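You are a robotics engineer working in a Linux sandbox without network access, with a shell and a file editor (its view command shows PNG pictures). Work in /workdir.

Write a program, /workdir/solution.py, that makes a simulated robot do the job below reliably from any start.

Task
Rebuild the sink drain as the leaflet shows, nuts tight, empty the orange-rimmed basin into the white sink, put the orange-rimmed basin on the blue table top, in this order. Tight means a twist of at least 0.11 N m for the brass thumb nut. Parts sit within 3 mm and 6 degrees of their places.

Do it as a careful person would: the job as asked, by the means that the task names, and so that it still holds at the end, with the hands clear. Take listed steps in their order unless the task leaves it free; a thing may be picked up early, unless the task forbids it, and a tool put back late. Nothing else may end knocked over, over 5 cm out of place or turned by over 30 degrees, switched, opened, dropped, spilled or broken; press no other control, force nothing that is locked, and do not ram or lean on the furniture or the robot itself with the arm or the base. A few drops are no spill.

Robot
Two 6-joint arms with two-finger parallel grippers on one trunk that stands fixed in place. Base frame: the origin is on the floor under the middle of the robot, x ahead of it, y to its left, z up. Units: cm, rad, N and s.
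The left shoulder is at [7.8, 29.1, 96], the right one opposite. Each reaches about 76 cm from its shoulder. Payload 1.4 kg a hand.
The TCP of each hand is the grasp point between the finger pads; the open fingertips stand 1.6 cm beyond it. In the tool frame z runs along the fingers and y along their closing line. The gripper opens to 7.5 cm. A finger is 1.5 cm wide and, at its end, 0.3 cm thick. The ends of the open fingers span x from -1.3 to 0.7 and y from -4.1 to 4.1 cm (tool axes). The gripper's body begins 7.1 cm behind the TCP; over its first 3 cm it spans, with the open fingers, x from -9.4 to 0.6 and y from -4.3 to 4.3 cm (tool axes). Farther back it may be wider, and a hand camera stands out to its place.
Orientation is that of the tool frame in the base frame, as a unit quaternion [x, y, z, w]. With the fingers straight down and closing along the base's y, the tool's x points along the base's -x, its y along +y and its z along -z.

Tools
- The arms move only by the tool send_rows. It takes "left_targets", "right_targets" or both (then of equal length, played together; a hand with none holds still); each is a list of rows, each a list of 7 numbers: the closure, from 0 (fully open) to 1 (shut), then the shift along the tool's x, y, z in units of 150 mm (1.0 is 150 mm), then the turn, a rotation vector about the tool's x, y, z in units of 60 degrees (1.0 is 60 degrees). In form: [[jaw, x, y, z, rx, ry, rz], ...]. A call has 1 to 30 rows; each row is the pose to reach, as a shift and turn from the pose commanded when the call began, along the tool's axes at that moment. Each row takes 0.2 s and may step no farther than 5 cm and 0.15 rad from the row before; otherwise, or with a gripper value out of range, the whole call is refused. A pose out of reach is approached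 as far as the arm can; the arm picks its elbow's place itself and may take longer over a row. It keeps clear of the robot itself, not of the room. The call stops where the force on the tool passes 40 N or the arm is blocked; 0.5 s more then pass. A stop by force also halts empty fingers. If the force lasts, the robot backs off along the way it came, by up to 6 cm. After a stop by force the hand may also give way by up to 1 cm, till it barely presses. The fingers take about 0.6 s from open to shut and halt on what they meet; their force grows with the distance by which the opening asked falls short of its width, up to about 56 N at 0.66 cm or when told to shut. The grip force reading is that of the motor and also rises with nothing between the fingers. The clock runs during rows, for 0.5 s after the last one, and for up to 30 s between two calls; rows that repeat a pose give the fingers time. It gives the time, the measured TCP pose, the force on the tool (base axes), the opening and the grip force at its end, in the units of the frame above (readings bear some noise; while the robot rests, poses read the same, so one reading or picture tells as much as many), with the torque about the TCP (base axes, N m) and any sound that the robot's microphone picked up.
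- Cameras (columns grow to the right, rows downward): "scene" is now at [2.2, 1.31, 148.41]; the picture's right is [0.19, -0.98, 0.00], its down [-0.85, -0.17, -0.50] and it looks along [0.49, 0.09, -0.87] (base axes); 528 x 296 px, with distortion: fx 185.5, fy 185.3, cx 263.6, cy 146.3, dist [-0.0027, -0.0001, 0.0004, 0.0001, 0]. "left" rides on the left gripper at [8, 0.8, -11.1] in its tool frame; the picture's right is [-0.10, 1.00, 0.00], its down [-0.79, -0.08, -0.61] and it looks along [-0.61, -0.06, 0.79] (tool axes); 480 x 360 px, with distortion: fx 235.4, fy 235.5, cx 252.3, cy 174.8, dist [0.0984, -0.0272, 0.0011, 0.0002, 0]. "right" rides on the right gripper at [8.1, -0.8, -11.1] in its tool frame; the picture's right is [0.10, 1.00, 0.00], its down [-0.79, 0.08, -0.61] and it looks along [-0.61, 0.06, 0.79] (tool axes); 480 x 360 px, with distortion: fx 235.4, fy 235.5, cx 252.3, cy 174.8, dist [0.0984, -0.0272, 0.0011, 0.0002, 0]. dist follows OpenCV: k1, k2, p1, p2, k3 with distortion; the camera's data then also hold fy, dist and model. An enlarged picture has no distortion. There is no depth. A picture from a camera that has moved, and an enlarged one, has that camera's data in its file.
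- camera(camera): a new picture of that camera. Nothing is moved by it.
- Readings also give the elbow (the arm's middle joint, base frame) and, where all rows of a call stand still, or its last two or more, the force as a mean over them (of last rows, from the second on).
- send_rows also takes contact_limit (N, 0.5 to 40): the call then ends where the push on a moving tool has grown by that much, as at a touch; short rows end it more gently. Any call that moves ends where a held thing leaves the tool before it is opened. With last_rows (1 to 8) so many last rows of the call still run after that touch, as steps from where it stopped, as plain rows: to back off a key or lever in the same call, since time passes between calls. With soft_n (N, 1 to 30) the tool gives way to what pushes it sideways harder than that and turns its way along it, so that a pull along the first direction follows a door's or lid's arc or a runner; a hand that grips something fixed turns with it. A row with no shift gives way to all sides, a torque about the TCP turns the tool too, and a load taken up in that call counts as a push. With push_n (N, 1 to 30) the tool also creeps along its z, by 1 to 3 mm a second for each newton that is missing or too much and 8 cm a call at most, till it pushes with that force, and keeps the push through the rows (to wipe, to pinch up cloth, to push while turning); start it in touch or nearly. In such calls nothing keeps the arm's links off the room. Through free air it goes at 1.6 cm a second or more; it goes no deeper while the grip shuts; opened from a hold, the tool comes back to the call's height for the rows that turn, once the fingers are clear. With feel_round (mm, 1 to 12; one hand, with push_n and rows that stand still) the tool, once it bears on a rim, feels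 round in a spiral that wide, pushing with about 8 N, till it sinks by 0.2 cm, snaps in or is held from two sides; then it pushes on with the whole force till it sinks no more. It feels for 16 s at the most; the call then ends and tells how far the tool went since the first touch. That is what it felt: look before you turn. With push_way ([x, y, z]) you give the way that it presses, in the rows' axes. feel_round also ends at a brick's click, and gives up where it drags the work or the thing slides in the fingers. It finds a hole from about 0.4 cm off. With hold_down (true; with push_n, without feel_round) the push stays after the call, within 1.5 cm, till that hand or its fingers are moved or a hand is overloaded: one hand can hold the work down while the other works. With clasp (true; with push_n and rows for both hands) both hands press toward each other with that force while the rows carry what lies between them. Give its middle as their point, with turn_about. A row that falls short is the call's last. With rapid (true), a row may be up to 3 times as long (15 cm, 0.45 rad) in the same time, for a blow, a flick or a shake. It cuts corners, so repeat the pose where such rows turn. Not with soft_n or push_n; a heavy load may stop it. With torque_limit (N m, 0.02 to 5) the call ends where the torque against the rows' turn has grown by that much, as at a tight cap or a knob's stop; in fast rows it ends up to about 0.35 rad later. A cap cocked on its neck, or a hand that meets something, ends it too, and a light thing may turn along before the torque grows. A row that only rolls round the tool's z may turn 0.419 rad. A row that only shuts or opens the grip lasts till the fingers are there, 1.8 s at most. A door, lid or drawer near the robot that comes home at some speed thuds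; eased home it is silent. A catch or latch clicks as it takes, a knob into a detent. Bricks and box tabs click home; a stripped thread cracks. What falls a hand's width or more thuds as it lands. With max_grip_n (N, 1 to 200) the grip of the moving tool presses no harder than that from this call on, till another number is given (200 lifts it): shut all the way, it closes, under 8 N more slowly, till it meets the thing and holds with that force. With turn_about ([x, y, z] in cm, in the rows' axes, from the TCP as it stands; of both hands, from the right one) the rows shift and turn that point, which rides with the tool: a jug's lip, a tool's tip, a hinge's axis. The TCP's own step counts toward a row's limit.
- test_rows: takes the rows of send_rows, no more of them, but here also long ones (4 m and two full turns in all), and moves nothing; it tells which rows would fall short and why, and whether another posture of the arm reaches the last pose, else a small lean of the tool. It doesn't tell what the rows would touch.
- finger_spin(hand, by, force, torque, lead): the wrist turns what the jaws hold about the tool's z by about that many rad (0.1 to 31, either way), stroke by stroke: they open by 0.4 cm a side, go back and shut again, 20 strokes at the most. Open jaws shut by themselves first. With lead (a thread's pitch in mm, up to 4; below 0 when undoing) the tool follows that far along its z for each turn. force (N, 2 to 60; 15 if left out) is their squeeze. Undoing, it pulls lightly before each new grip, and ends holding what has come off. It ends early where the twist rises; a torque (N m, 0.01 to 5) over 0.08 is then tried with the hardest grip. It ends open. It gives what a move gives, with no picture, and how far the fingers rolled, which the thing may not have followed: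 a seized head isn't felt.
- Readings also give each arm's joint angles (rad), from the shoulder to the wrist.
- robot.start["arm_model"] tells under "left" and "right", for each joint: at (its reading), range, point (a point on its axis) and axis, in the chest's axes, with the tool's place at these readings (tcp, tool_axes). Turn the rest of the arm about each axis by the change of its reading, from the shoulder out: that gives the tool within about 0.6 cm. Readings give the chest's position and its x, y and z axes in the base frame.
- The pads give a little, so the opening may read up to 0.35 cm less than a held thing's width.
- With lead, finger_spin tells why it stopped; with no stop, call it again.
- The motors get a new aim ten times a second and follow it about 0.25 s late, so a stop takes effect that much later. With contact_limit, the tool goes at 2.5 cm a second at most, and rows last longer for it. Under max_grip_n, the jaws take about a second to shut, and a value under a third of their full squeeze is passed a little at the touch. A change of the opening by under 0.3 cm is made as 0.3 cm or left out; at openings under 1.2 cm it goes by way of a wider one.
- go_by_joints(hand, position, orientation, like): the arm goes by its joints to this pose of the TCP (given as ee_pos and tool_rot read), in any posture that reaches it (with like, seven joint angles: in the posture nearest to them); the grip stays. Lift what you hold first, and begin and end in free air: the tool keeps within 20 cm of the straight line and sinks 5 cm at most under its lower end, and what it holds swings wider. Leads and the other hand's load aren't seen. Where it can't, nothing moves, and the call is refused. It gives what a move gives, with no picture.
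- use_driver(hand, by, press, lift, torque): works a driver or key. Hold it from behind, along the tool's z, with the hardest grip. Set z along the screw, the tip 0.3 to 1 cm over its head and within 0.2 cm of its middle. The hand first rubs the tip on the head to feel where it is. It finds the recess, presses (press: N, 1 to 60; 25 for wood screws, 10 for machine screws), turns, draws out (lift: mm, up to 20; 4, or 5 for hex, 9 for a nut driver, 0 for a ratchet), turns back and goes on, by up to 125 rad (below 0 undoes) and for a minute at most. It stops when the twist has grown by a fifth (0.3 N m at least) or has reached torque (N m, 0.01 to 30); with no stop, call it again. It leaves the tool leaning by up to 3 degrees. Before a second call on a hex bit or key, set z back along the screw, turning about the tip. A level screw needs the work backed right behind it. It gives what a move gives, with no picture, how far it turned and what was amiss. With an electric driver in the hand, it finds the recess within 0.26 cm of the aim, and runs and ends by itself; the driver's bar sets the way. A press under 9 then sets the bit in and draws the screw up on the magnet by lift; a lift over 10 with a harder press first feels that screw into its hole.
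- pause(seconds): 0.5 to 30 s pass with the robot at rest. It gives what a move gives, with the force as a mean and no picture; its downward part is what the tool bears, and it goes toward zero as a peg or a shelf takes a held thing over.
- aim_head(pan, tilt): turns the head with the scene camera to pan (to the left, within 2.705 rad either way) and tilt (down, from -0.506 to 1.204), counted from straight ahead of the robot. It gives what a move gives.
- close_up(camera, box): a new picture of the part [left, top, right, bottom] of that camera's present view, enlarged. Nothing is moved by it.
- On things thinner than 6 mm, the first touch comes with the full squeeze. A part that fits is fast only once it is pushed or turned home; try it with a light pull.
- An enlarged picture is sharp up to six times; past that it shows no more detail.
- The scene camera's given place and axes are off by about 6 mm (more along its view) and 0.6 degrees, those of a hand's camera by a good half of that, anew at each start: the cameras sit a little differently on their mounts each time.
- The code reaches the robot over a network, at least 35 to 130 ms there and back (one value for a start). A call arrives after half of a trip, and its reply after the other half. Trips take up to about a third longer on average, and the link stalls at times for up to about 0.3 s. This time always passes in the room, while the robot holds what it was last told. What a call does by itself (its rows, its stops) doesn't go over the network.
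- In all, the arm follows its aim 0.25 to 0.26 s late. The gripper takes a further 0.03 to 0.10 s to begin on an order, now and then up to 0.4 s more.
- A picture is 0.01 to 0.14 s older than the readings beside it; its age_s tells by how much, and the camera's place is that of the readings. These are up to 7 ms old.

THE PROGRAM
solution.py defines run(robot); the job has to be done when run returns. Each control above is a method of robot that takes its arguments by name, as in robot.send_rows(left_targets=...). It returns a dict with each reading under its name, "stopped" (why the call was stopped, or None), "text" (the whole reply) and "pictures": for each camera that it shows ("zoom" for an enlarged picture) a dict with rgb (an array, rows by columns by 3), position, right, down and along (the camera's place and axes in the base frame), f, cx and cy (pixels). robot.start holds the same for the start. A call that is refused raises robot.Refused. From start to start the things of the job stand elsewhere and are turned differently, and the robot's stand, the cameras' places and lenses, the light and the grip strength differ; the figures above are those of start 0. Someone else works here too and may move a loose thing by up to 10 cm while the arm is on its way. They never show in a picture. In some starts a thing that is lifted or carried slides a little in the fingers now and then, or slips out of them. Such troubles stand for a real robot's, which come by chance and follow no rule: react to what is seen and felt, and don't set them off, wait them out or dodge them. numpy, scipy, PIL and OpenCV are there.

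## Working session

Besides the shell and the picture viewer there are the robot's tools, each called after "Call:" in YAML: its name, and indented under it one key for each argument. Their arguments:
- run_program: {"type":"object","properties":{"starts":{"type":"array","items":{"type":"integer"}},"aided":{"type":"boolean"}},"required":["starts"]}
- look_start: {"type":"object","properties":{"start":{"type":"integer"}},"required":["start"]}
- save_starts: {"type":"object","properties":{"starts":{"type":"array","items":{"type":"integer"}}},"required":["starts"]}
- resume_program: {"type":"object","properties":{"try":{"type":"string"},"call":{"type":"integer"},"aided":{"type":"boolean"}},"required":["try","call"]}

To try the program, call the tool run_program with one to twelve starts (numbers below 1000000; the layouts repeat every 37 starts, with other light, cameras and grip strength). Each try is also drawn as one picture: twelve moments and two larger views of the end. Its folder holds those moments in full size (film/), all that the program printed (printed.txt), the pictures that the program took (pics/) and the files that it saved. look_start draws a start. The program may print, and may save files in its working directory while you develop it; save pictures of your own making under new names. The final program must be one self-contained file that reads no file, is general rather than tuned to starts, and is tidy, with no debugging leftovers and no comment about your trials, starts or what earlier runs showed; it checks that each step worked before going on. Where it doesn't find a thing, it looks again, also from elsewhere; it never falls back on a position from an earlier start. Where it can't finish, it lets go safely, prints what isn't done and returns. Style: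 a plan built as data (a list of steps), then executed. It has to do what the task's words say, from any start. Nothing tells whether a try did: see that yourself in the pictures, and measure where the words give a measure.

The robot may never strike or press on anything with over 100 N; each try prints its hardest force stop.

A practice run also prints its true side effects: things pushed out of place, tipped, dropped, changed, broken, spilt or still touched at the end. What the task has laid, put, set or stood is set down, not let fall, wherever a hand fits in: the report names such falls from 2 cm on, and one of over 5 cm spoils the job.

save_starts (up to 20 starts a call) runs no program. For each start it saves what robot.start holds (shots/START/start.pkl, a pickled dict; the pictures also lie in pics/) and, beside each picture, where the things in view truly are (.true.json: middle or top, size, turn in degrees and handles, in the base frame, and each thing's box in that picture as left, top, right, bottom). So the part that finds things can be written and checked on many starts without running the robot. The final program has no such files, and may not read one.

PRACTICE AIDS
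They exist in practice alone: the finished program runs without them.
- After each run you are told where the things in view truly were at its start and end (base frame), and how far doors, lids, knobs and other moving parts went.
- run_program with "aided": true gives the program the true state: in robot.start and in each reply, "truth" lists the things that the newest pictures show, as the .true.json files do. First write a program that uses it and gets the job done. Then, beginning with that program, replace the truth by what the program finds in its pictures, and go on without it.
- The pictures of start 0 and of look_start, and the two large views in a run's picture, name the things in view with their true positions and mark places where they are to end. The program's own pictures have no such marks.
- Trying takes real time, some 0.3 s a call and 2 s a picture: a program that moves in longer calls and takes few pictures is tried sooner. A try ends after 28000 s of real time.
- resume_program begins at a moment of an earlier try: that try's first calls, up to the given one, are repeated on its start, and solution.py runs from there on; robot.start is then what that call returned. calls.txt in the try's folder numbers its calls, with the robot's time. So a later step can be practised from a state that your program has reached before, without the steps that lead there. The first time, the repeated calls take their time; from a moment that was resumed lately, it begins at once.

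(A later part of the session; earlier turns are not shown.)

```bash
cd /workdir/dev && cat src/a_base.py src/c_hand.py
```

```text
"""Rebuild a sink drain from its loose parts, then empty a basin into the sink.

Lengths are in cm and angles in rad, in the robot's base frame.  The arms do not stand where they
are read to, so each is first calibrated on the drain with its own camera, and every grip and fit
is aimed by matching the known circles of the parts to the edges in that camera's pictures.
"""
from dataclasses import dataclass
from functools import lru_cache

import cv2
import numpy as np
from scipy.optimize import least_squares
from scipy.spatial import ConvexHull
from scipy.spatial.transform import Rotation

# ------------------------------------------------------------------ the workplace

TABLE_Z = 74.0
RIM_Z = 74.4
FLOOR_Z = 67.0                          # of the sink, level with the drain's flange
SINK_INNER = np.array([19.3, 15.2])     # half sizes about the drain
SINK_OUTER = np.array([21.3, 17.2])
TABLE_FRONT, TABLE_BACK, TABLE_SIDE = 24.0, 45.0, 64.0      # the top's edges, from the drain
TAP = np.array([15.0, -6.0, 27.0])      # the spout's end, from the drain
FLANGE_RADIUS = 5.6
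BORE = [(4.82, 0.0), (3.05, -0.6), (2.6, -2.85)]        # radius and height of the drain's steps
STUDS = np.array([[0.0, 3.9, 0.0], [0.0, -3.9, 0.0]])
STUD_TOP = 1.05
BALL_RADIUS = 1.08
BASIN_RADIUS, BASIN_HEIGHT = 16.0, 11.6
UP = np.array([0.0, 0.0, 1.0])


@dataclass(frozen=True)
class Part:
    """A part's size, how it is gripped and where it belongs.  Heights are those of its foot."""
    radius: float
    height: float
    entry: float        # over the sink's floor, where it begins to go in
    seat: float         # over the sink's floor, in the finished drain
    drop: float         # how far above its seat it may be let go, where the fingers get no deeper
    ends: float         # how far above its foot the fingers end
    touch: float        # how far above their ends they touch it
    free_gap: float
    grip_gap: float     # wider than the free gap for a part that is gripped from inside

    @property
    def hollow(self):
        return self.grip_gap > self.free_gap


PARTS = {
    "cup": Part(2.25, 4.0, -0.3, -7.7, 1.5, 3.0, 1.0, 0.6, 2.45),
    "ball": Part(1.1, 2.2, -0.3, -7.3, 4.3, 0.85, 0.25, 3.6, 1.6),
    "ring": Part(2.9, 0.8, -0.3, -2.85, 0.6, 0.36, 0.44, 2.5, 4.3),
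    "funnel": Part(2.9, 3.4, -0.3, -4.75, 0.4, 3.0, 0.4, 1.6, 3.9),
    "sieve": Part(2.9, 1.5, -0.3, -2.35, 0.4, 0.75, 0.75, 0.6, 2.8),
    "grate": Part(4.7, 2.2, STUD_TOP, -0.5, 0.2, 1.0, 0.5, 3.0, 0.6),
    "nut": Part(0.9, 1.4, STUD_TOP, 0.3, 0.2, 0.6, 0.35, 3.2, 1.15),
}


class Trouble(Exception):
    """A step did not work out."""


# ------------------------------------------------------------------ geometry

def rot_x(a):
    c, s = np.cos(a), np.sin(a)
    return np.array([[1, 0, 0], [0, c, -s], [0, s, c]])


def rot_y(a):
    c, s = np.cos(a), np.sin(a)
    return np.array([[c, 0, s], [0, 1, 0], [-s, 0, c]])


def rot_z(a):
    c, s = np.cos(a), np.sin(a)
    return np.array([[c, -s, 0], [s, c, 0], [0, 0, 1]])


def turn(vector):
    return cv2.Rodrigues(np.asarray(vector, float))[0]


def turn_of(matrix):
    return Rotation.from_matrix(matrix).as_rotvec()


def norm(v):
    return float(np.linalg.norm(v))


def unit(v):
    return np.asarray(v, float) / np.linalg.norm(v, axis=-1, keepdims=True)


def wrap(angle, period=2 * np.pi):
    return (angle + period / 2) % period - period / 2


def ramp(x, zero, one):
    return np.clip((x - zero) / (one - zero), 0, 1)


def swing(a, b):
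    """The smallest rotation that takes direction a to direction b."""
    axis = np.cross(a, b)
    return turn(axis / max(norm(axis), 1e-12) * np.arctan2(norm(axis), a @ b))


def circle(radius, z=0.0, n=48):
    a = np.arange(n) * 2 * np.pi / n
    return np.c_[radius * np.cos(a), radius * np.sin(a), np.full(n, z)]


def drum(place, radius, height):
    """Points round the foot and the top of an upright cylinder."""
    return place + np.vstack([circle(radius, 0, 12), circle(radius, height, 12)])


def level_distance(points, place):
    return np.linalg.norm((np.asarray(points) - place)[..., :2], axis=-1)


class Pose:
    """A place p and axes R."""

    def __init__(self, p=(0, 0, 0), R=None):
        self.p = np.array(p, float)
        self.R = np.eye(3) if R is None else np.array(R, float)

    def __matmul__(self, other):
        return Pose(self.p + self.R @ other.p, self.R @ other.R)

    def __call__(self, points):
        return np.asarray(points, float) @ self.R.T + self.p

    def inverse(self):
        return Pose(-self.R.T @ self.p, self.R.T)

    def shifted(self, by):
        return Pose(self.p + by, self.R)

    def turned(self, R, about):
        return Pose(about + R @ (self.p - about), R @ self.R)

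    def steps_to(self, other, length, angle):
        """Even steps to another pose, none longer or turning more than given."""
        shift, rotation = other.p - self.p, turn_of(other.R @ self.R.T)
        count = int(max(norm(shift) / length, norm(rotation) / angle)) + 1
        return [Pose(self.p + shift * k / count, turn(rotation * k / count) @ self.R) for k in range(1, count)] + [other]

    @property
    def axis(self):
        return self.R[:, 2]

    @property
    def tilt(self):
        return float(np.arccos(np.clip(self.R[2, 2], -1, 1)))

    @property
    def yaw(self):
        return float(np.arctan2(self.R[1, 0], self.R[0, 0]))

    def with_yaw(self, yaw):
        return Pose(self.p, swing(UP, self.axis) @ rot_z(yaw))


# ------------------------------------------------------------------ kinematics

SIDE = {"left": 1, "right": -1}
JOINT_LOW = np.array([-2.583, -1.536, 0.035, -1.536, 0.035, -2.059])
JOINT_HIGH = np.array([3.019, 2.059, 3.054, 1.536, 3.107, 2.059])
SHOULDER_OUT = 2.0
UPPER_ARM = 26.4
FOREARM = np.array([24.5, 0.0, 6.0])
WRIST_LINK = 7.4
WRIST_TO_TCP = np.array([-4.4, 0.0, -16.63])
FINGERS_DOWN = np.diag([-1.0, 1.0, -1.0])
STRAIGHT_ELBOW = np.arctan2(FOREARM[2], FOREARM[0])


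def arm_root(side):
    return np.array([6.0, 30.0 * side, 96.0])


def chain(side, q):
    """The joints' places and axes, and the tool's pose, at joint angles q."""
    R = rot_z(-side * q[0])
    points = [arm_root(side)]
    points.append(points[-1] + SHOULDER_OUT * R[:, 0])
    points.append(points[-1] + R @ rot_y(q[1]) @ (UPPER_ARM * UP))
    points.append(points[-1] + R @ rot_y(q[1] + q[2] - np.pi / 2) @ FOREARM)
    axes = [-side * UP, R[:, 1], R[:, 1], R[:, 1]]
    R = R @ rot_y(q[1] + q[2] + q[3] - np.pi)
    points += [points[-1] - WRIST_LINK * R[:, 2]] * 2
    axes.append(side * R[:, 0])
    R = R @ rot_x(side * (q[4] - np.pi / 2))
    axes.append(side * R[:, 2])
    R = R @ rot_z(side * q[5])
    return np.array(points), np.array(axes), Pose(points[-1] + R @ WRIST_TO_TCP, R @ FINGERS_DOWN)


def forward(side, q):
    return chain(side, q)[2]


def inverse(side, pose):
    """The joint angles that give the tool this pose, or None."""
    R = pose.R @ FINGERS_DOWN
    wrist = pose.p - R @ WRIST_TO_TCP - arm_root(side)
    heading = np.arctan2(wrist[1], wrist[0])
    R = rot_z(-heading) @ R
    pitch, roll, spin = np.arctan2(R[0, 2], R[2, 2]), np.arcsin(np.clip(-R[1, 2], -1, 1)), np.arctan2(R[1, 0], R[1, 1])
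    out = np.hypot(wrist[0], wrist[1]) - SHOULDER_OUT + WRIST_LINK * np.sin(pitch)
    up = wrist[2] + WRIST_LINK * np.cos(pitch)
    fore = norm(FOREARM)
    cosine = (out ** 2 + up ** 2 - UPPER_ARM ** 2 - fore ** 2) / (2 * UPPER_ARM * fore)
    if abs(cosine) > 1:
        return None
    bend = np.arccos(cosine)
    shoulder = np.arctan2(out, up) - np.arctan2(fore * np.sin(bend), UPPER_ARM + fore * cosine)
    elbow = bend + STRAIGHT_ELBOW
    return np.array([-side * heading, shoulder, elbow, pitch + np.pi - shoulder - elbow,
                     side * roll + np.pi / 2, side * spin])


def joint_room(q):
    """How far the joints are from their ends and the elbow from being straight."""
    if q is None:
        return -1.0
    return float(min((q - JOINT_LOW).min(), (JOINT_HIGH - q).min(), 0.5 * (q[2] - STRAIGHT_ELBOW - 0.15)))


def weight_moments(side, q):
    """Roughly what the arm's own weight loads each joint with, in N m."""
    points, axes, tool = chain(side, q)
    places = np.array([points[1], (points[1] + points[2]) / 2, (points[2] + points[3]) / 2, points[3], points[4],
                       (2 * points[4] + tool.p) / 3])
    masses = np.array([0.0, 1.4, 1.0, 0.45, 0.4, 0.8])
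    beyond = np.cumsum(masses[::-1])[::-1]
    lever = np.cumsum((masses[:, None] * places)[::-1], 0)[::-1] - beyond[:, None] * points
    return 0.098 * (lever[:, 0] * axes[:, 1] - lever[:, 1] * axes[:, 0])


def hand_axes(heading, lean):
    """Fingers down, closing across the heading, their tips leaning along it."""
    return rot_z(heading) @ rot_y(-lean) @ FINGERS_DOWN


def heading_of(pose):
    return float(np.arctan2(-pose.R[0, 1], pose.R[1, 1]))


# ------------------------------------------------------------------ the gripper's shape

FULL_GAP = 7.5
TIP = np.array([0.0, 0.0, 1.6])         # middle of the fingers' ends, in the tool frame
FINGER_SECTIONS = [(1.6, -0.65, 0.7, 0.3), (0.1, -2.05, 0.71, 0.5), (-0.9, -2.95, 0.72, 0.72),
                   (-3.4, -5.3, 0.78, 1.6), (-6.7, -9.5, 0.85, 2.4)]        # z, x from, x to, thickness


def finger_corners(gap, which):
    return np.array([[x, which * (gap / 2 + t), z] for z, x0, x1, thick in FINGER_SECTIONS
                     for x in (x0, x1) for t in (0, thick)])


@lru_cache(None)
def hand_solids(gap):
    """The fingers and the gripper's body as convex solids: rows of planes, in the tool frame."""
    body = [[x, y, z] for x in (-9.6, 0.9) for y in (-6.5, 6.5) for z in (-6.7, -16.0)]
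    solids = [np.array(body)]
    for which in (-1, 1):
        corners = finger_corners(gap, which)
        solids += [corners[:12], corners[8:]]
    return [ConvexHull(s).equations for s in solids]


def hidden_by(solids, eye, points):
    """Which points are hidden from the eye by one of the convex solids."""
    hidden = np.zeros(len(points), bool)
    for planes in solids:
        start = planes[:, :3] @ eye + planes[:, 3] - 0.04
        slope = (points - eye) @ planes[:, :3].T
        reach = -start / np.where(np.abs(slope) < 1e-9, 1e-9, slope)
        enter = np.where(slope < 0, reach, -np.inf).max(1)
        leave = np.where(slope >= 0, reach, np.inf).min(1)
        hidden |= (enter < leave) & (enter < 1) & (leave > 0)
    return hidden


def drum_solid(pose, radius, height):
    return ConvexHull(pose(drum(0.0, radius, height))).equations


@lru_cache(None)
def finger_points(gap):
    """Points along the fingers' edges, in the tool frame."""
    points = []
    for which in (-1, 1):
        corners = finger_corners(gap, which).reshape(-1, 4, 3)
        points += [a + share * (b - a) for a, b in zip(corners, corners[1:]) for share in (0, 0.2, 0.4, 0.6, 0.8)]
    return np.vstack(points)


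BODY_POINTS = np.array([[x, y, z] for x in (-9.6, -4.4, 0.9) for y in (-6.5, -3, 0, 3, 6.5) for z in (-6.7, -9.5)]
                       + [[8 + x, y, z - 11.1] for x, z in ((1.9, 0), (-1.9, 0), (0, 1.9)) for y in (-2.1, 0, 2.1)])
HAND_POINTS = np.vstack([finger_points(4.0)[::3], BODY_POINTS])
CHEST = np.array([16.2, 43.1, 85.7])    # front, side and top of the beam that carries the arms


def body_clearance(side, pose):
    """How far the hand keeps from the robot's chest and from its own shoulder."""
    points = pose(HAND_POINTS)
    return float(min((np.abs(points) - CHEST).max(1).min(),
                     np.maximum(level_distance(points, arm_root(side)) - 5.5, points[:, 2] - 101.0).min()))


def finger_middle(lean, height):
    """How far the middle of a leaning finger lies ahead of its end, at a height above that end."""
    c, s = np.cos(lean), np.sin(lean)
    back = -(0.7 + s * height) / c
    front = 0.65 * c + (0.93 * c - s) * max(0.0, height - 0.65 * s) / (c + 0.93 * s)
    return (back + front) / 2


def grip_pose(kind, heading, lean):
    """The tool's pose on an upright part, from that part's foot."""
    part = PARTS[kind]
    ends = max(part.ends + 2.4 * max(0.0, part.touch - 0.5) * max(0.0, -lean), 0.12 + 0.7 * abs(np.sin(lean)))
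    ahead = -finger_middle(lean, max(0.1, part.touch + part.ends - ends))
    return Pose(ahead * rot_z(heading)[:, 0] + ends * UP, hand_axes(heading, lean)) @ Pose(-TIP)

# ------------------------------------------------------------------ an arm with its hand and camera

class Hand:
    """Moves one arm in true coordinates, and learns how these differ from its readings."""

    # joint zeros, shift of the whole arm, give under weight, camera's shift and turn
    SPREAD = np.r_[0.03, 0.03, 0.03, 0.06, 0.06, 0.08, [2.0] * 3, 0.002, 0.003, 0.01, 0.01, [0.4] * 3, [0.006] * 3]

    def __init__(self, link, name):
        self.link, self.name, self.side = link, name, SIDE[name]
        self.errors = np.zeros(len(self.SPREAD))
        self.mount = self.reading().inverse() @ View(link.first["pictures"][name]).read
        self.white = None
        self.sightings = []
        self.tip_in_camera = None
        self.closure = float(np.clip(1 - self.gap / FULL_GAP, 0, 1))
        self.load = self.held = None            # what it holds, and that thing's pose in the tool frame
        self.command = self.aim = self.reading()
        self.goal = self.pose()
        self.lag, self.sag = np.zeros(3), np.zeros(6)       # added to the command: to the place, to the joints

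    # ---- readings and the model

    def reading(self):
        last = self.link.last
        return Pose(last[self.name + "_ee_pos"], Rotation.from_quat(last[self.name + "_tool_rot"]).as_matrix())

    @property
    def gap(self):
        return float(self.link.last[self.name + "_finger_gap"])

    @property
    def grip_force(self):
        return float(self.link.last[self.name + "_grasp_force"])

    @property
    def force(self):
        return np.array(self.link.last[self.name + "_force"], float)

    def joints(self):
        return np.delete(np.array(self.link.last[self.name + "_joint angles"], float), 2)

    def joints_at(self, reading):
        """Joint angles for a pose near the present one, also where the elbow is nearly straight."""
        q = self.joints()
        for _ in range(4):
            points, axes, pose = chain(self.side, q)
            jacobian = np.vstack([np.cross(axes, pose.p - points).T, 20 * axes.T])
            miss = np.r_[reading.p - pose.p, 20 * turn_of(reading.R @ pose.R.T)]
            q = q + np.linalg.solve(jacobian.T @ jacobian + 0.01 * np.eye(6), jacobian.T @ miss)
        return q

    def joint_errors(self, moments, errors):
        return errors[:6] + np.r_[0, errors[9:13] * moments[1:5], 0]

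    def true_pose(self, q, errors=None, moments=None):
        errors = self.errors if errors is None else errors
        moments = weight_moments(self.side, q) if moments is None else moments
        return forward(self.side, q + self.joint_errors(moments, errors)).shifted(errors[6:9])

    def true_mount(self, errors=None):
        errors = self.errors if errors is None else errors
        return Pose(self.mount.p + errors[13:16], turn(errors[16:19]) @ self.mount.R)

    def pose(self):
        return self.true_pose(self.joints_at(self.reading()))

    def joints_for(self, pose):
        q = inverse(self.side, pose.shifted(-self.errors[6:9]))
        return None if q is None else q - self.joint_errors(weight_moments(self.side, q), self.errors)

    def room(self, pose):
        """Above 0 where the arm can take the pose; about 0.3 is ample."""
        q = self.joints_for(pose)
        room = joint_room(q)
        if room < -0.1 or level_distance(pose.p, arm_root(self.side)) > 38:
            return room
        return min(room, (body_clearance(self.side, forward(self.side, q)) - 0.5) / 10)

    def bearing(self, point):
        """The heading from the arm's root to a point."""
        return float(np.arctan2(point[1] - 30.0 * self.side, point[0] - 6.0))

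    # ---- pictures and calibration

    def look(self, around=None, zoom=4.0):
        """A picture of the hand's camera; enlarged round some points, if given."""
        if around is None:
            view = View(self.link.picture(self.name), self.white)
        else:
            whole = View(self.link.first["pictures"][self.name])
            whole.camera = self.pose() @ self.true_mount()
            view = View(self.link.picture(self.name, whole.box_round(around, zoom)), self.white)
        view.joints = self.joints_at(view.read @ self.mount.inverse())
        view.solids = hand_solids(round(self.gap, 1))
        self.place(view)
        return view

    def place(self, view):
        view.tool = self.true_pose(view.joints)
        view.camera = view.tool @ self.true_mount()

    def find_tips(self):
        """Measure where the fingers' ends are for the camera, from two openings.  True if these agree."""
        seen = []
        for gap in (2.0, FULL_GAP):
            self.set_gap(gap, rows=3)
            view = self.look(self.pose()([[0.7, y, z] for y in (-4.8, 4.8) for z in (3.5, -1.0)]))
            for which in (-1, 1):
                end = finger_corner(view, which, self.gap)
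                if end is None:
                    return False
                seen.append((which, self.gap, (end - view.middle) / view.focal))

        def misses(x):
            ends = np.array([x[:3] + self.mount.R.T @ [0.7, which * (gap / 2 + x[3]), 0.0]
                             for which, gap, _ in seen])
            slant = np.array([[0, which * gap / 2 * x[4]] for which, gap, _ in seen])
            return np.r_[(ends[:, :2] + slant - ends[:, 2:] * [ray for *_, ray in seen]).ravel(), (x[3] - 0.3) * 0.1]

        found = least_squares(misses, np.r_[self.mount.inverse()(TIP), 0.3, 0.0])
        if np.abs(found.fun).max() > 0.04 or norm(self.mount(found.x[:3]) - TIP) > 1.6:
            return False
        self.tip_in_camera = found.x[:3]
        return True

    def note(self, view, drain, studs):
        """Keep a sighting of the drain, with the direction of its studs if they were seen."""
        unmodelled = np.diag([0.12, 0.12, 0.12, 0.006, 0.006]) ** 2
        covariance = np.linalg.inv(drain.weight / 4 + np.diag([1e-3, 1e-3, 1e-3, 1.0, 1.0])) + unmodelled
        whiten = np.diag([0.0] * 5 + [0.0 if studs is None else 100.0])
        whiten[:5, :5] = np.linalg.inv(np.linalg.cholesky(covariance))
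        seen = view.camera.inverse() @ drain.pose.with_yaw(0.0 if studs is None else studs - np.pi / 2)
        self.sightings.append((view.joints, weight_moments(self.side, view.joints), seen, whiten))

    def calibrate(self, drain):
        """Fit the arm's errors to all sightings so far."""
        home = inverse(self.side, Pose([35.0, 15.0 * self.side, 85.0], FINGERS_DOWN))
        home_moments, home_place = weight_moments(self.side, home), forward(self.side, home).p

        def misses(x):
            errors = x * self.SPREAD
            mount = self.true_mount(errors)
            out = [x, (self.true_pose(home, errors, home_moments).p - home_place) / [1.6, 1.6, 0.6]]
            if self.tip_in_camera is not None:
                out.append((mount(self.tip_in_camera) - TIP) / 0.01)
            for q, moments, seen, whiten in self.sightings:
                thing = self.true_pose(q, errors, moments) @ mount @ seen
                out.append(whiten @ np.r_[thing.p - drain, -thing.axis[1], thing.axis[0], thing.yaw])
            return np.concatenate(out)

        self.errors = least_squares(misses, self.errors / self.SPREAD, loss="soft_l1", f_scale=2.0,
                                    max_nfev=15).x * self.SPREAD
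        self.goal = self.pose()

    # ---- moving

    def send(self, readings, **options):
        """Send poses, given as they should read, to the arm.  True if none was cut short."""
        commands = [self.command]
        for self.aim in readings:
            q = inverse(self.side, self.aim) if self.sag.any() else None
            commands += commands[-1].steps_to((self.aim if q is None else forward(self.side, q + self.sag)).shifted(self.lag), 4.8, 0.145)
        for first in range(1, len(commands), 30):
            steps = [self.command.inverse() @ command for command in commands[first:first + 30]]
            rows = [[self.closure] + np.r_[step.p / 15, turn_of(step.R) * 3 / np.pi].tolist() for step in steps]
            reply = self.link.call("send_rows", **{self.name + "_targets": rows}, **options)
            if reply["stopped"] or "out of reach" in reply["text"]:
                self.command = self.aim = self.reading()
                self.goal, self.lag = self.pose(), np.zeros(3)
                return False
            self.command = self.command @ steps[-1]
        return True

    def reading_for(self, pose):
        q = self.joints_for(pose)
        if q is None:
            raise Trouble("a pose is out of the %s arm's reach" % self.name)
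        return forward(self.side, q)

    def follow(self, poses, speed=12.0, rest=0, **options):
        """Go through true poses on straight lines, at speed cm/s."""
        readings = [self.aim]
        for pose in poses:
            readings += readings[-1].steps_to(self.reading_for(pose), 0.2 * speed, min(0.13, 0.015 * speed))
        self.goal = poses[-1]
        return self.send(readings[1:] + readings[-1:] * rest, **options)

    def move(self, pose, speed=12.0, rest=0, **options):
        return self.follow([pose], speed, rest, **options)

    def way_to(self, pose):
        """The poses that the hand passes when all joints turn evenly to a pose."""
        start, end = self.joints_at(self.aim), self.joints_for(pose)
        if joint_room(end) < -0.05:
            raise Trouble("a pose is out of the %s arm's reach" % self.name)
        count = int(max(np.abs(end - start).max() / 0.08, norm(pose.p - self.goal.p) / 2.5)) + 1
        return [self.true_pose(start + (end - start) * k / count) for k in range(1, count)] + [pose]

    def creep(self, pose, point=TIP, gain=(0.5, 0.5, 0.5)):
        """A short step to a pose; what a point of the hand then falls short goes into the next command."""
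        if not self.move(pose, 2.5):
            raise Trouble("the %s hand was stopped" % self.name)
        miss = pose(point) - self.pose()(point)
        self.lag += np.clip(miss, -0.6, 0.6) * gain
        return miss

    def bear(self, pose, speed=6.0):
        """A step with a heavy load; what the joints then give goes into the next command."""
        done = self.move(pose, speed, rest=1)
        if done:
            self.sag += np.clip(0.8 * (self.joints_for(pose) - self.joints_at(self.reading())), -0.06, 0.06)
        return done

    def ask_gap(self, gap):
        """Give the fingers a new opening with the next move."""
        self.closure = float(np.clip(1 - gap / FULL_GAP, 0, 1))

    def set_gap(self, gap, rows=2, **options):
        self.ask_gap(gap)
        return self.send([self.aim] * rows, **options)

    def holds(self):
        """Whether something keeps the fingers from the opening that was asked for."""
        return self.load is not None and abs(self.gap - FULL_GAP * (1 - self.closure)) > 0.17


class Link:
    """The robot, with its latest readings."""

    def __init__(self, robot):
        self.robot, self.first, self.last = robot, robot.start, robot.start

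    def call(self, control, **arguments):
        try:
            reply = getattr(self.robot, control)(**arguments)
        except self.robot.Refused as refusal:
            raise Trouble("%s was refused: %s" % (control, refusal)) from None
        if "left_ee_pos" in reply:
            self.last = reply
        return reply

    def picture(self, camera, box=None):
        if box is None:
            return self.call("camera", camera=camera)["pictures"][camera]
        return self.call("close_up", camera=camera, box=box)["pictures"]["zoom"]
```

```bash
cd /workdir/dev && cat src/d_site.py src/g_plan.py
```

```text
# ------------------------------------------------------------------ the robot at the sink

class Site:
    """The robot, and what it has learnt about where things are."""

    def __init__(self, robot):
        self.link = Link(robot)
        self.hands = {name: Hand(self.link, name) for name in SIDE}
        self.drain = self.white = self.leaflet = self.overview = None
        self.loose = []                 # (kind, foot) of the parts that stand about
        self.fitted = []                # kinds of the parts that are in the drain
        self.basin = None               # its pose where it was gripped

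    def other(self, hand):
        return self.hands["right" if hand.name == "left" else "left"]

    # ---- keeping clear

    def in_sink(self, points):
        """How far points lie inside the sink's walls."""
        return (SINK_INNER - np.abs(np.asarray(points)[..., :2] - self.drain[:2])).min(-1)

    def before_leaflet(self, points):
        foot = np.full(len(points), self.drain[0] + SINK_OUTER[0] + 1.0)
        if self.leaflet is not None:
            line = np.polyval(self.leaflet, points[:, 1])
            foot = np.where(points[:, 1] > self.drain[1] + SINK_OUTER[1], line, np.maximum(line, foot))
        foot = np.where(points[:, 1] > self.drain[1], foot + 0.3 * (points[:, 2] - TABLE_Z), self.drain[0] + TABLE_BACK)
        return foot - points[:, 0]

    def off_furniture(self, points):
        """How far points keep from the sink's walls and rim, and from the leaflet."""
        inside = self.in_sink(points)
        walls = np.max([inside, SINK_INNER[0] - SINK_OUTER[0] - inside, points[:, 2] - RIM_Z], 0)
        return float(np.minimum(walls, self.before_leaflet(points)).min())

    def off_ground(self, points):
        return float((points[:, 2] - np.where(self.in_sink(points) > 0, FLOOR_Z, TABLE_Z)).min())

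    def off_parts(self, points, but=None):
        """How far points keep from the loose parts, but for the one at a given place."""
        return min((float(np.maximum(level_distance(points, foot) - PARTS[kind].radius,
                                     points[:, 2] - foot[2] - PARTS[kind].height).min())
                    for kind, foot in self.loose if but is None or level_distance(foot, but) > 1.0), default=9.0)

    def clearance(self, pose, gap, but=None):
        """How far the hand keeps from all that is known, the ground under its fingers aside."""
        body = pose(BODY_POINTS)
        points = np.vstack([pose(finger_points(gap)), body])
        return min(self.off_furniture(points), self.off_ground(body), self.off_parts(points, but))

    def bore_clearance(self, pose, gap):
        """How far the fingers keep from the drain's steps, and from its studs."""
        points = pose(finger_points(gap)) - self.drain
        steps = min(np.maximum(radius - level_distance(points, 0.0), points[:, 2] - z).min() for radius, z in BORE)
        studs = pose.inverse()(self.drain + STUDS + STUD_TOP * UP)
        return float(steps), min(float((studs @ s[:, :3].T + s[:, 3]).max(1).min()) for s in hand_solids(gap)) - 0.25

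    def roof(self, points, margin):
        """The heights that points must keep on their way."""
        heights = np.where(self.in_sink(points) > 2.0, FLOOR_Z + 1.5, RIM_Z) + margin
        for kind, foot in self.loose:
            near = level_distance(points, foot) < PARTS[kind].radius + 2.5
            heights[near] = np.maximum(heights[near], foot[2] + PARTS[kind].height + 1.5)
        heights[points[:, 1] < self.drain[1] - SINK_INNER[1] - 1] = TABLE_Z + BASIN_HEIGHT + 3.0
        at_chest = (np.abs(points[:, :2]) < CHEST[:2] + 2.0).all(1)
        heights[at_chest] = np.maximum(heights[at_chest], CHEST[2] + 2.0)
        return heights

    # ---- getting about

    def raised(self, hand, pose, height):
        """The pose with the fingers' ends at a height at least, drawn in if the arm is too short for that."""
        pose = pose.shifted(UP * max(0.0, height - pose(TIP)[2]))
        inward = -rot_z(hand.bearing(pose.p))[:, 0]
        ways = [(d, 0.0) for d in np.arange(0, 8, 0.25)] + [(d, a) for a in (0.1, 0.2, 0.3, 0.45) for d in (0, 3, 6)]
        choices = (pose.turned(turn(np.cross(UP, inward) * lean), pose(TIP)).shifted(d * inward) for d, lean in ways)
        return next((choice for choice in choices if joint_room(hand.joints_for(choice)) > 0), pose)

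    def upright_way(self, hand, pose, heights):
        count = int(abs(heights[1] - heights[0]) / 2) + 2
        return [self.raised(hand, pose, z) for z in np.linspace(*heights, count)[1:]]

    def rise(self, hand, height, speed=8.0):
        if height > hand.goal(TIP)[2] + 0.05:
            hand.follow(self.upright_way(hand, hand.goal, (hand.goal(TIP)[2], height)), speed)

    def way_over(self, hand, pose):
        """Poses that lead to a pose over all that stands in between, no higher than they need."""
        shape, margin = HAND_POINTS, 5.0
        if hand.load is not None:
            part = PARTS[hand.load]
            shape, margin = np.vstack([shape, hand.held(drum(0.0, part.radius, part.height))]), 1.5
        poses = [hand.goal] + hand.way_to(pose)
        if len(poses) < 6 and level_distance(pose(TIP), hand.goal(TIP)) < 3:
            return poses[1:]
        needs = [p(TIP)[2] + (self.roof(p(shape), margin) - p(shape)[:, 2]).max() for p in poses]
        heights = [max(needs[max(0, k - 1):k + 2] + [p(TIP)[2]]) for k, p in enumerate(poses)]
        return (self.upright_way(hand, poses[0], (poses[0](TIP)[2], heights[0]))
                + [self.raised(hand, p, z) for p, z in zip(poses[1:], heights[1:])]
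                + self.upright_way(hand, pose, (heights[-1], pose(TIP)[2])))

    def travel(self, hand, pose, speed=14.0, alone=True):
        if alone:
            self.park(self.other(hand))
        hand.lag = np.zeros(3)
        for _ in range(3):
            arrived = hand.follow(self.way_over(hand, pose), speed)
            if hand.load is not None and not hand.holds():
                raise Trouble("the %s slipped out of the fingers" % hand.load)
            if arrived:
                return
            speed = 9.0
        raise Trouble("the %s arm did not get where it should" % hand.name)

    def park(self, hand):
        """Swing an arm aside, out of the head's view and the other arm's way."""
        heading = 1.15 * hand.side
        pose = Pose(arm_root(hand.side) + 24 * rot_z(heading)[:, 0] + 2 * UP, hand_axes(heading, 0.0))
        if norm(hand.goal.p - pose.p) < 3:
            return
        if self.drain is None:
            hand.follow(hand.way_to(pose), 20.0)
        else:
            self.travel(hand, pose, 20.0, alone=False)

    def view_pose(self, hand, point, heading, elevation, distance, above=0.25):
        """The hand's pose from which its camera sees a point, an angle above the picture's middle."""
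        sight = rot_z(heading) @ [np.cos(elevation), 0, -np.sin(elevation)]
        R = hand_axes(heading, np.pi / 2 - elevation + above - np.arccos(hand.mount.axis[2]))
        return Pose(point - distance * sight - R @ hand.mount.p, R)

    def go_to_see(self, hand, point, turned, elevation, distance):
        """Point the hand's camera at a point, as nearly in the given way as the arm can.  True if it can."""
        choices = (self.view_pose(hand, point, hand.bearing(point) + turned * share, elevation - lower, distance + farther)
                   for share in (1, 0.75, 0.5, 0.25, 0) for lower in (0, 0.1, 0.2, -0.2, -0.4) for farther in (0, 3, 6))
        pose = next((p for p in choices if hand.room(p) > 0.1 and self.clearance(p, FULL_GAP) > 2.0), None)
        if pose is not None:
            self.travel(hand, pose)
            hand.move(pose, rest=2)
        return pose is not None

    # ---- looking about

    def enlarged(self, points):
        """A picture of the head's camera, enlarged round some points."""
        if self.overview is None:
            self.overview = View(self.link.picture("scene"))
        return View(self.link.picture("scene", self.overview.box_round(points)), self.white)

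    def head_view(self, xs, ys, zs):
        """An enlarged picture of a box, with both arms out of the way."""
        for hand in self.hands.values():
            self.park(hand)
        return self.enlarged([[x, y, z] for x in xs for y in ys for z in zs])

    def parts_in(self, view):
        """The loose parts that a picture shows on the table and on the sink's floor, as (kind, foot)."""
        found = []
        table = grid(self.drain[:2] - (TABLE_FRONT + 1, SINK_OUTER[1] + 6), self.drain[:2] + (30, TABLE_SIDE), TABLE_Z, 0.25)
        floor = grid(self.drain[:2] - SINK_INNER - 4, self.drain[:2] + SINK_INNER + 4, FLOOR_Z, 0.25)
        through = floor + (view.camera.p - floor) * (RIM_Z - FLOOR_Z) / (view.camera.p[2] - FLOOR_Z)
        zones = [(table, (self.in_sink(table) < 0.3) & (self.before_leaflet(table.reshape(-1, 3)) > 0).reshape(table.shape[:2])),
                 (floor, (self.in_sink(floor) > 0) & (self.in_sink(through) > 0) & (level_distance(floor, self.drain) > 6.0))]
        for kind in ("grate", "sieve", "funnel", "cup", "ring", "ball", "nut"):
            scores = [patch_scores(view, kind, places) * allowed for places, allowed in zones]
            for _ in range((2 if kind == "nut" else 1) - self.fitted.count(kind)):
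                for other, foot in found:
                    for (places, _), score in zip(zones, scores):
                        score[level_distance(places, foot) < PARTS[other].radius + 0.9] = 0
                foot, score = max((best_patch(places, score) for (places, _), score in zip(zones, scores)),
                                  key=lambda patch: patch[1])
                if score > 0.5:
                    found.append((kind, foot))
        return found

    def survey(self):
        """See where the loose parts are now."""
        view = self.head_view(self.drain[0] + np.array([-25, 27]), self.drain[1] + np.array([-18, 65]), [TABLE_Z])
        if self.leaflet is None:
            self.leaflet = find_leaflet(view, self.drain)
        self.loose = self.parts_in(view)

    def search(self, kind):
        """Look for a part with the left hand's camera, where the head's may not see it."""
        hand = self.hands["left"]
        for x, y, z in ((-16, 26, TABLE_Z), (-14, 48, TABLE_Z), (8, 44, TABLE_Z), (8, 24, TABLE_Z), (-8, 0, FLOOR_Z)):
            if self.go_to_see(hand, np.r_[self.drain[:2] + (x, y), z], 0.6 * np.sign(x), 1.15, 30.0):
                seen = [(other, foot) for other, foot in self.parts_in(hand.look()) if other == kind]
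                if seen:
                    self.loose += seen
                    return


def find_drain(site):
    for pan, tilt in ((0.15, 1.0), (-0.2, 0.9), (0.5, 0.9)):
        site.link.call("aim_head", pan=pan, tilt=tilt)
        site.overview = None
        view = site.head_view((22, 68), (-28, 24), [FLOOR_Z])
        found = find_flange(view, (45.0, -2.0), 22.0)
        if found is not None:
            view.balance(found[1])
            flange = fit(view, "drain", Pose(found[0]), (0.6, 0.6, 0.02), 0.01)
            if flange.good():
                site.drain, site.white = np.r_[flange.pose.p[:2], FLOOR_Z], found[1]
                return site.survey()
    raise Trouble("the drain was not found")


def calibrate(site, name):
    """Look at the drain from several sides, and at the own fingers, to learn an arm's errors."""
    hand = site.hands[name]
    for way in ((0.0, 0.85, 28), (0.9, 0.95, 24), (-0.9, 0.95, 24), (0.0, 0.7, 19), (0.4, 0.7, 22), (-0.4, 0.8, 30)):
        if not site.go_to_see(hand, site.drain, *way):
            continue
        rough = not hand.sightings
        view = hand.look(site.drain + circle(13.0 if rough else 7.5))
        spot = find_flange(view, site.drain, 7.0 if rough else 4.0)
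        if spot is None:
            continue
        if hand.white is None:
            hand.white = spot[1]
            view.balance(hand.white)
        flange = fit(view, "drain", fit(view, "drain", Pose(spot[0]), 0.9, 0.05).pose, 0.9, 0.05)
        if not flange.good(0.7, 0.5):
            continue
        if hand.tip_in_camera is None:
            hand.find_tips()
        hand.note(view, flange, find_studs(view, flange.pose))
        hand.calibrate(site.drain)
        if len(hand.sightings) >= 4 and hand.tip_in_camera is not None:
            return
    if len(hand.sightings) < 2 or hand.tip_in_camera is None:
        raise Trouble("the %s arm could not be calibrated" % name)


# ------------------------------------------------------------------ the plan

def clear_hands(site):
    for hand in site.hands.values():
        site.park(hand)


PLAN = [
    ("find the drain", find_drain, ()),
    ("calibrate the right arm", calibrate, ("right",)),
    ("calibrate the left arm", calibrate, ("left",)),
    ("put in the trap cup", put_in, ("cup",)),
    ("put in the float ball", put_in, ("ball",)),
    ("put in the seal ring", put_in, ("ring",)),
    ("put in the dip funnel", put_in, ("funnel",)),
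    ("put in the hair sieve", put_in, ("sieve",)),
    ("put on the grate", put_in, ("grate",)),
    ("put on the first nut", put_in, ("nut", 0)),
    ("tighten the first nut", tighten, (0,)),
    ("put on the second nut", put_in, ("nut", 1)),
    ("tighten the second nut", tighten, (1,)),
    ("empty the basin into the sink", empty_basin, ()),
    ("put the basin on the table top", put_basin_down, ()),
    ("take the hands away", clear_hands, ()),
]


def give_up(site):
    """Set down whatever is held, and take the hands away."""
    for hand in site.hands.values():
        try:
            if hand.holds():
                put_basin_down(site) if hand.load == "basin" else set_aside(site, hand)
            hand.load = None
            site.park(hand)
        except Trouble as trouble:
            print("The %s hand is not clear: %s." % (hand.name, trouble))


def run(robot):
    site = Site(robot)
    for done, (_, step, arguments) in enumerate(PLAN):
        try:
            step(site, *arguments)
        except Trouble as trouble:
            give_up(site)
            print("Stopped, as %s.  Not done: %s." % (trouble, "; ".join(name for name, *_ in PLAN[done:])))
            return
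```

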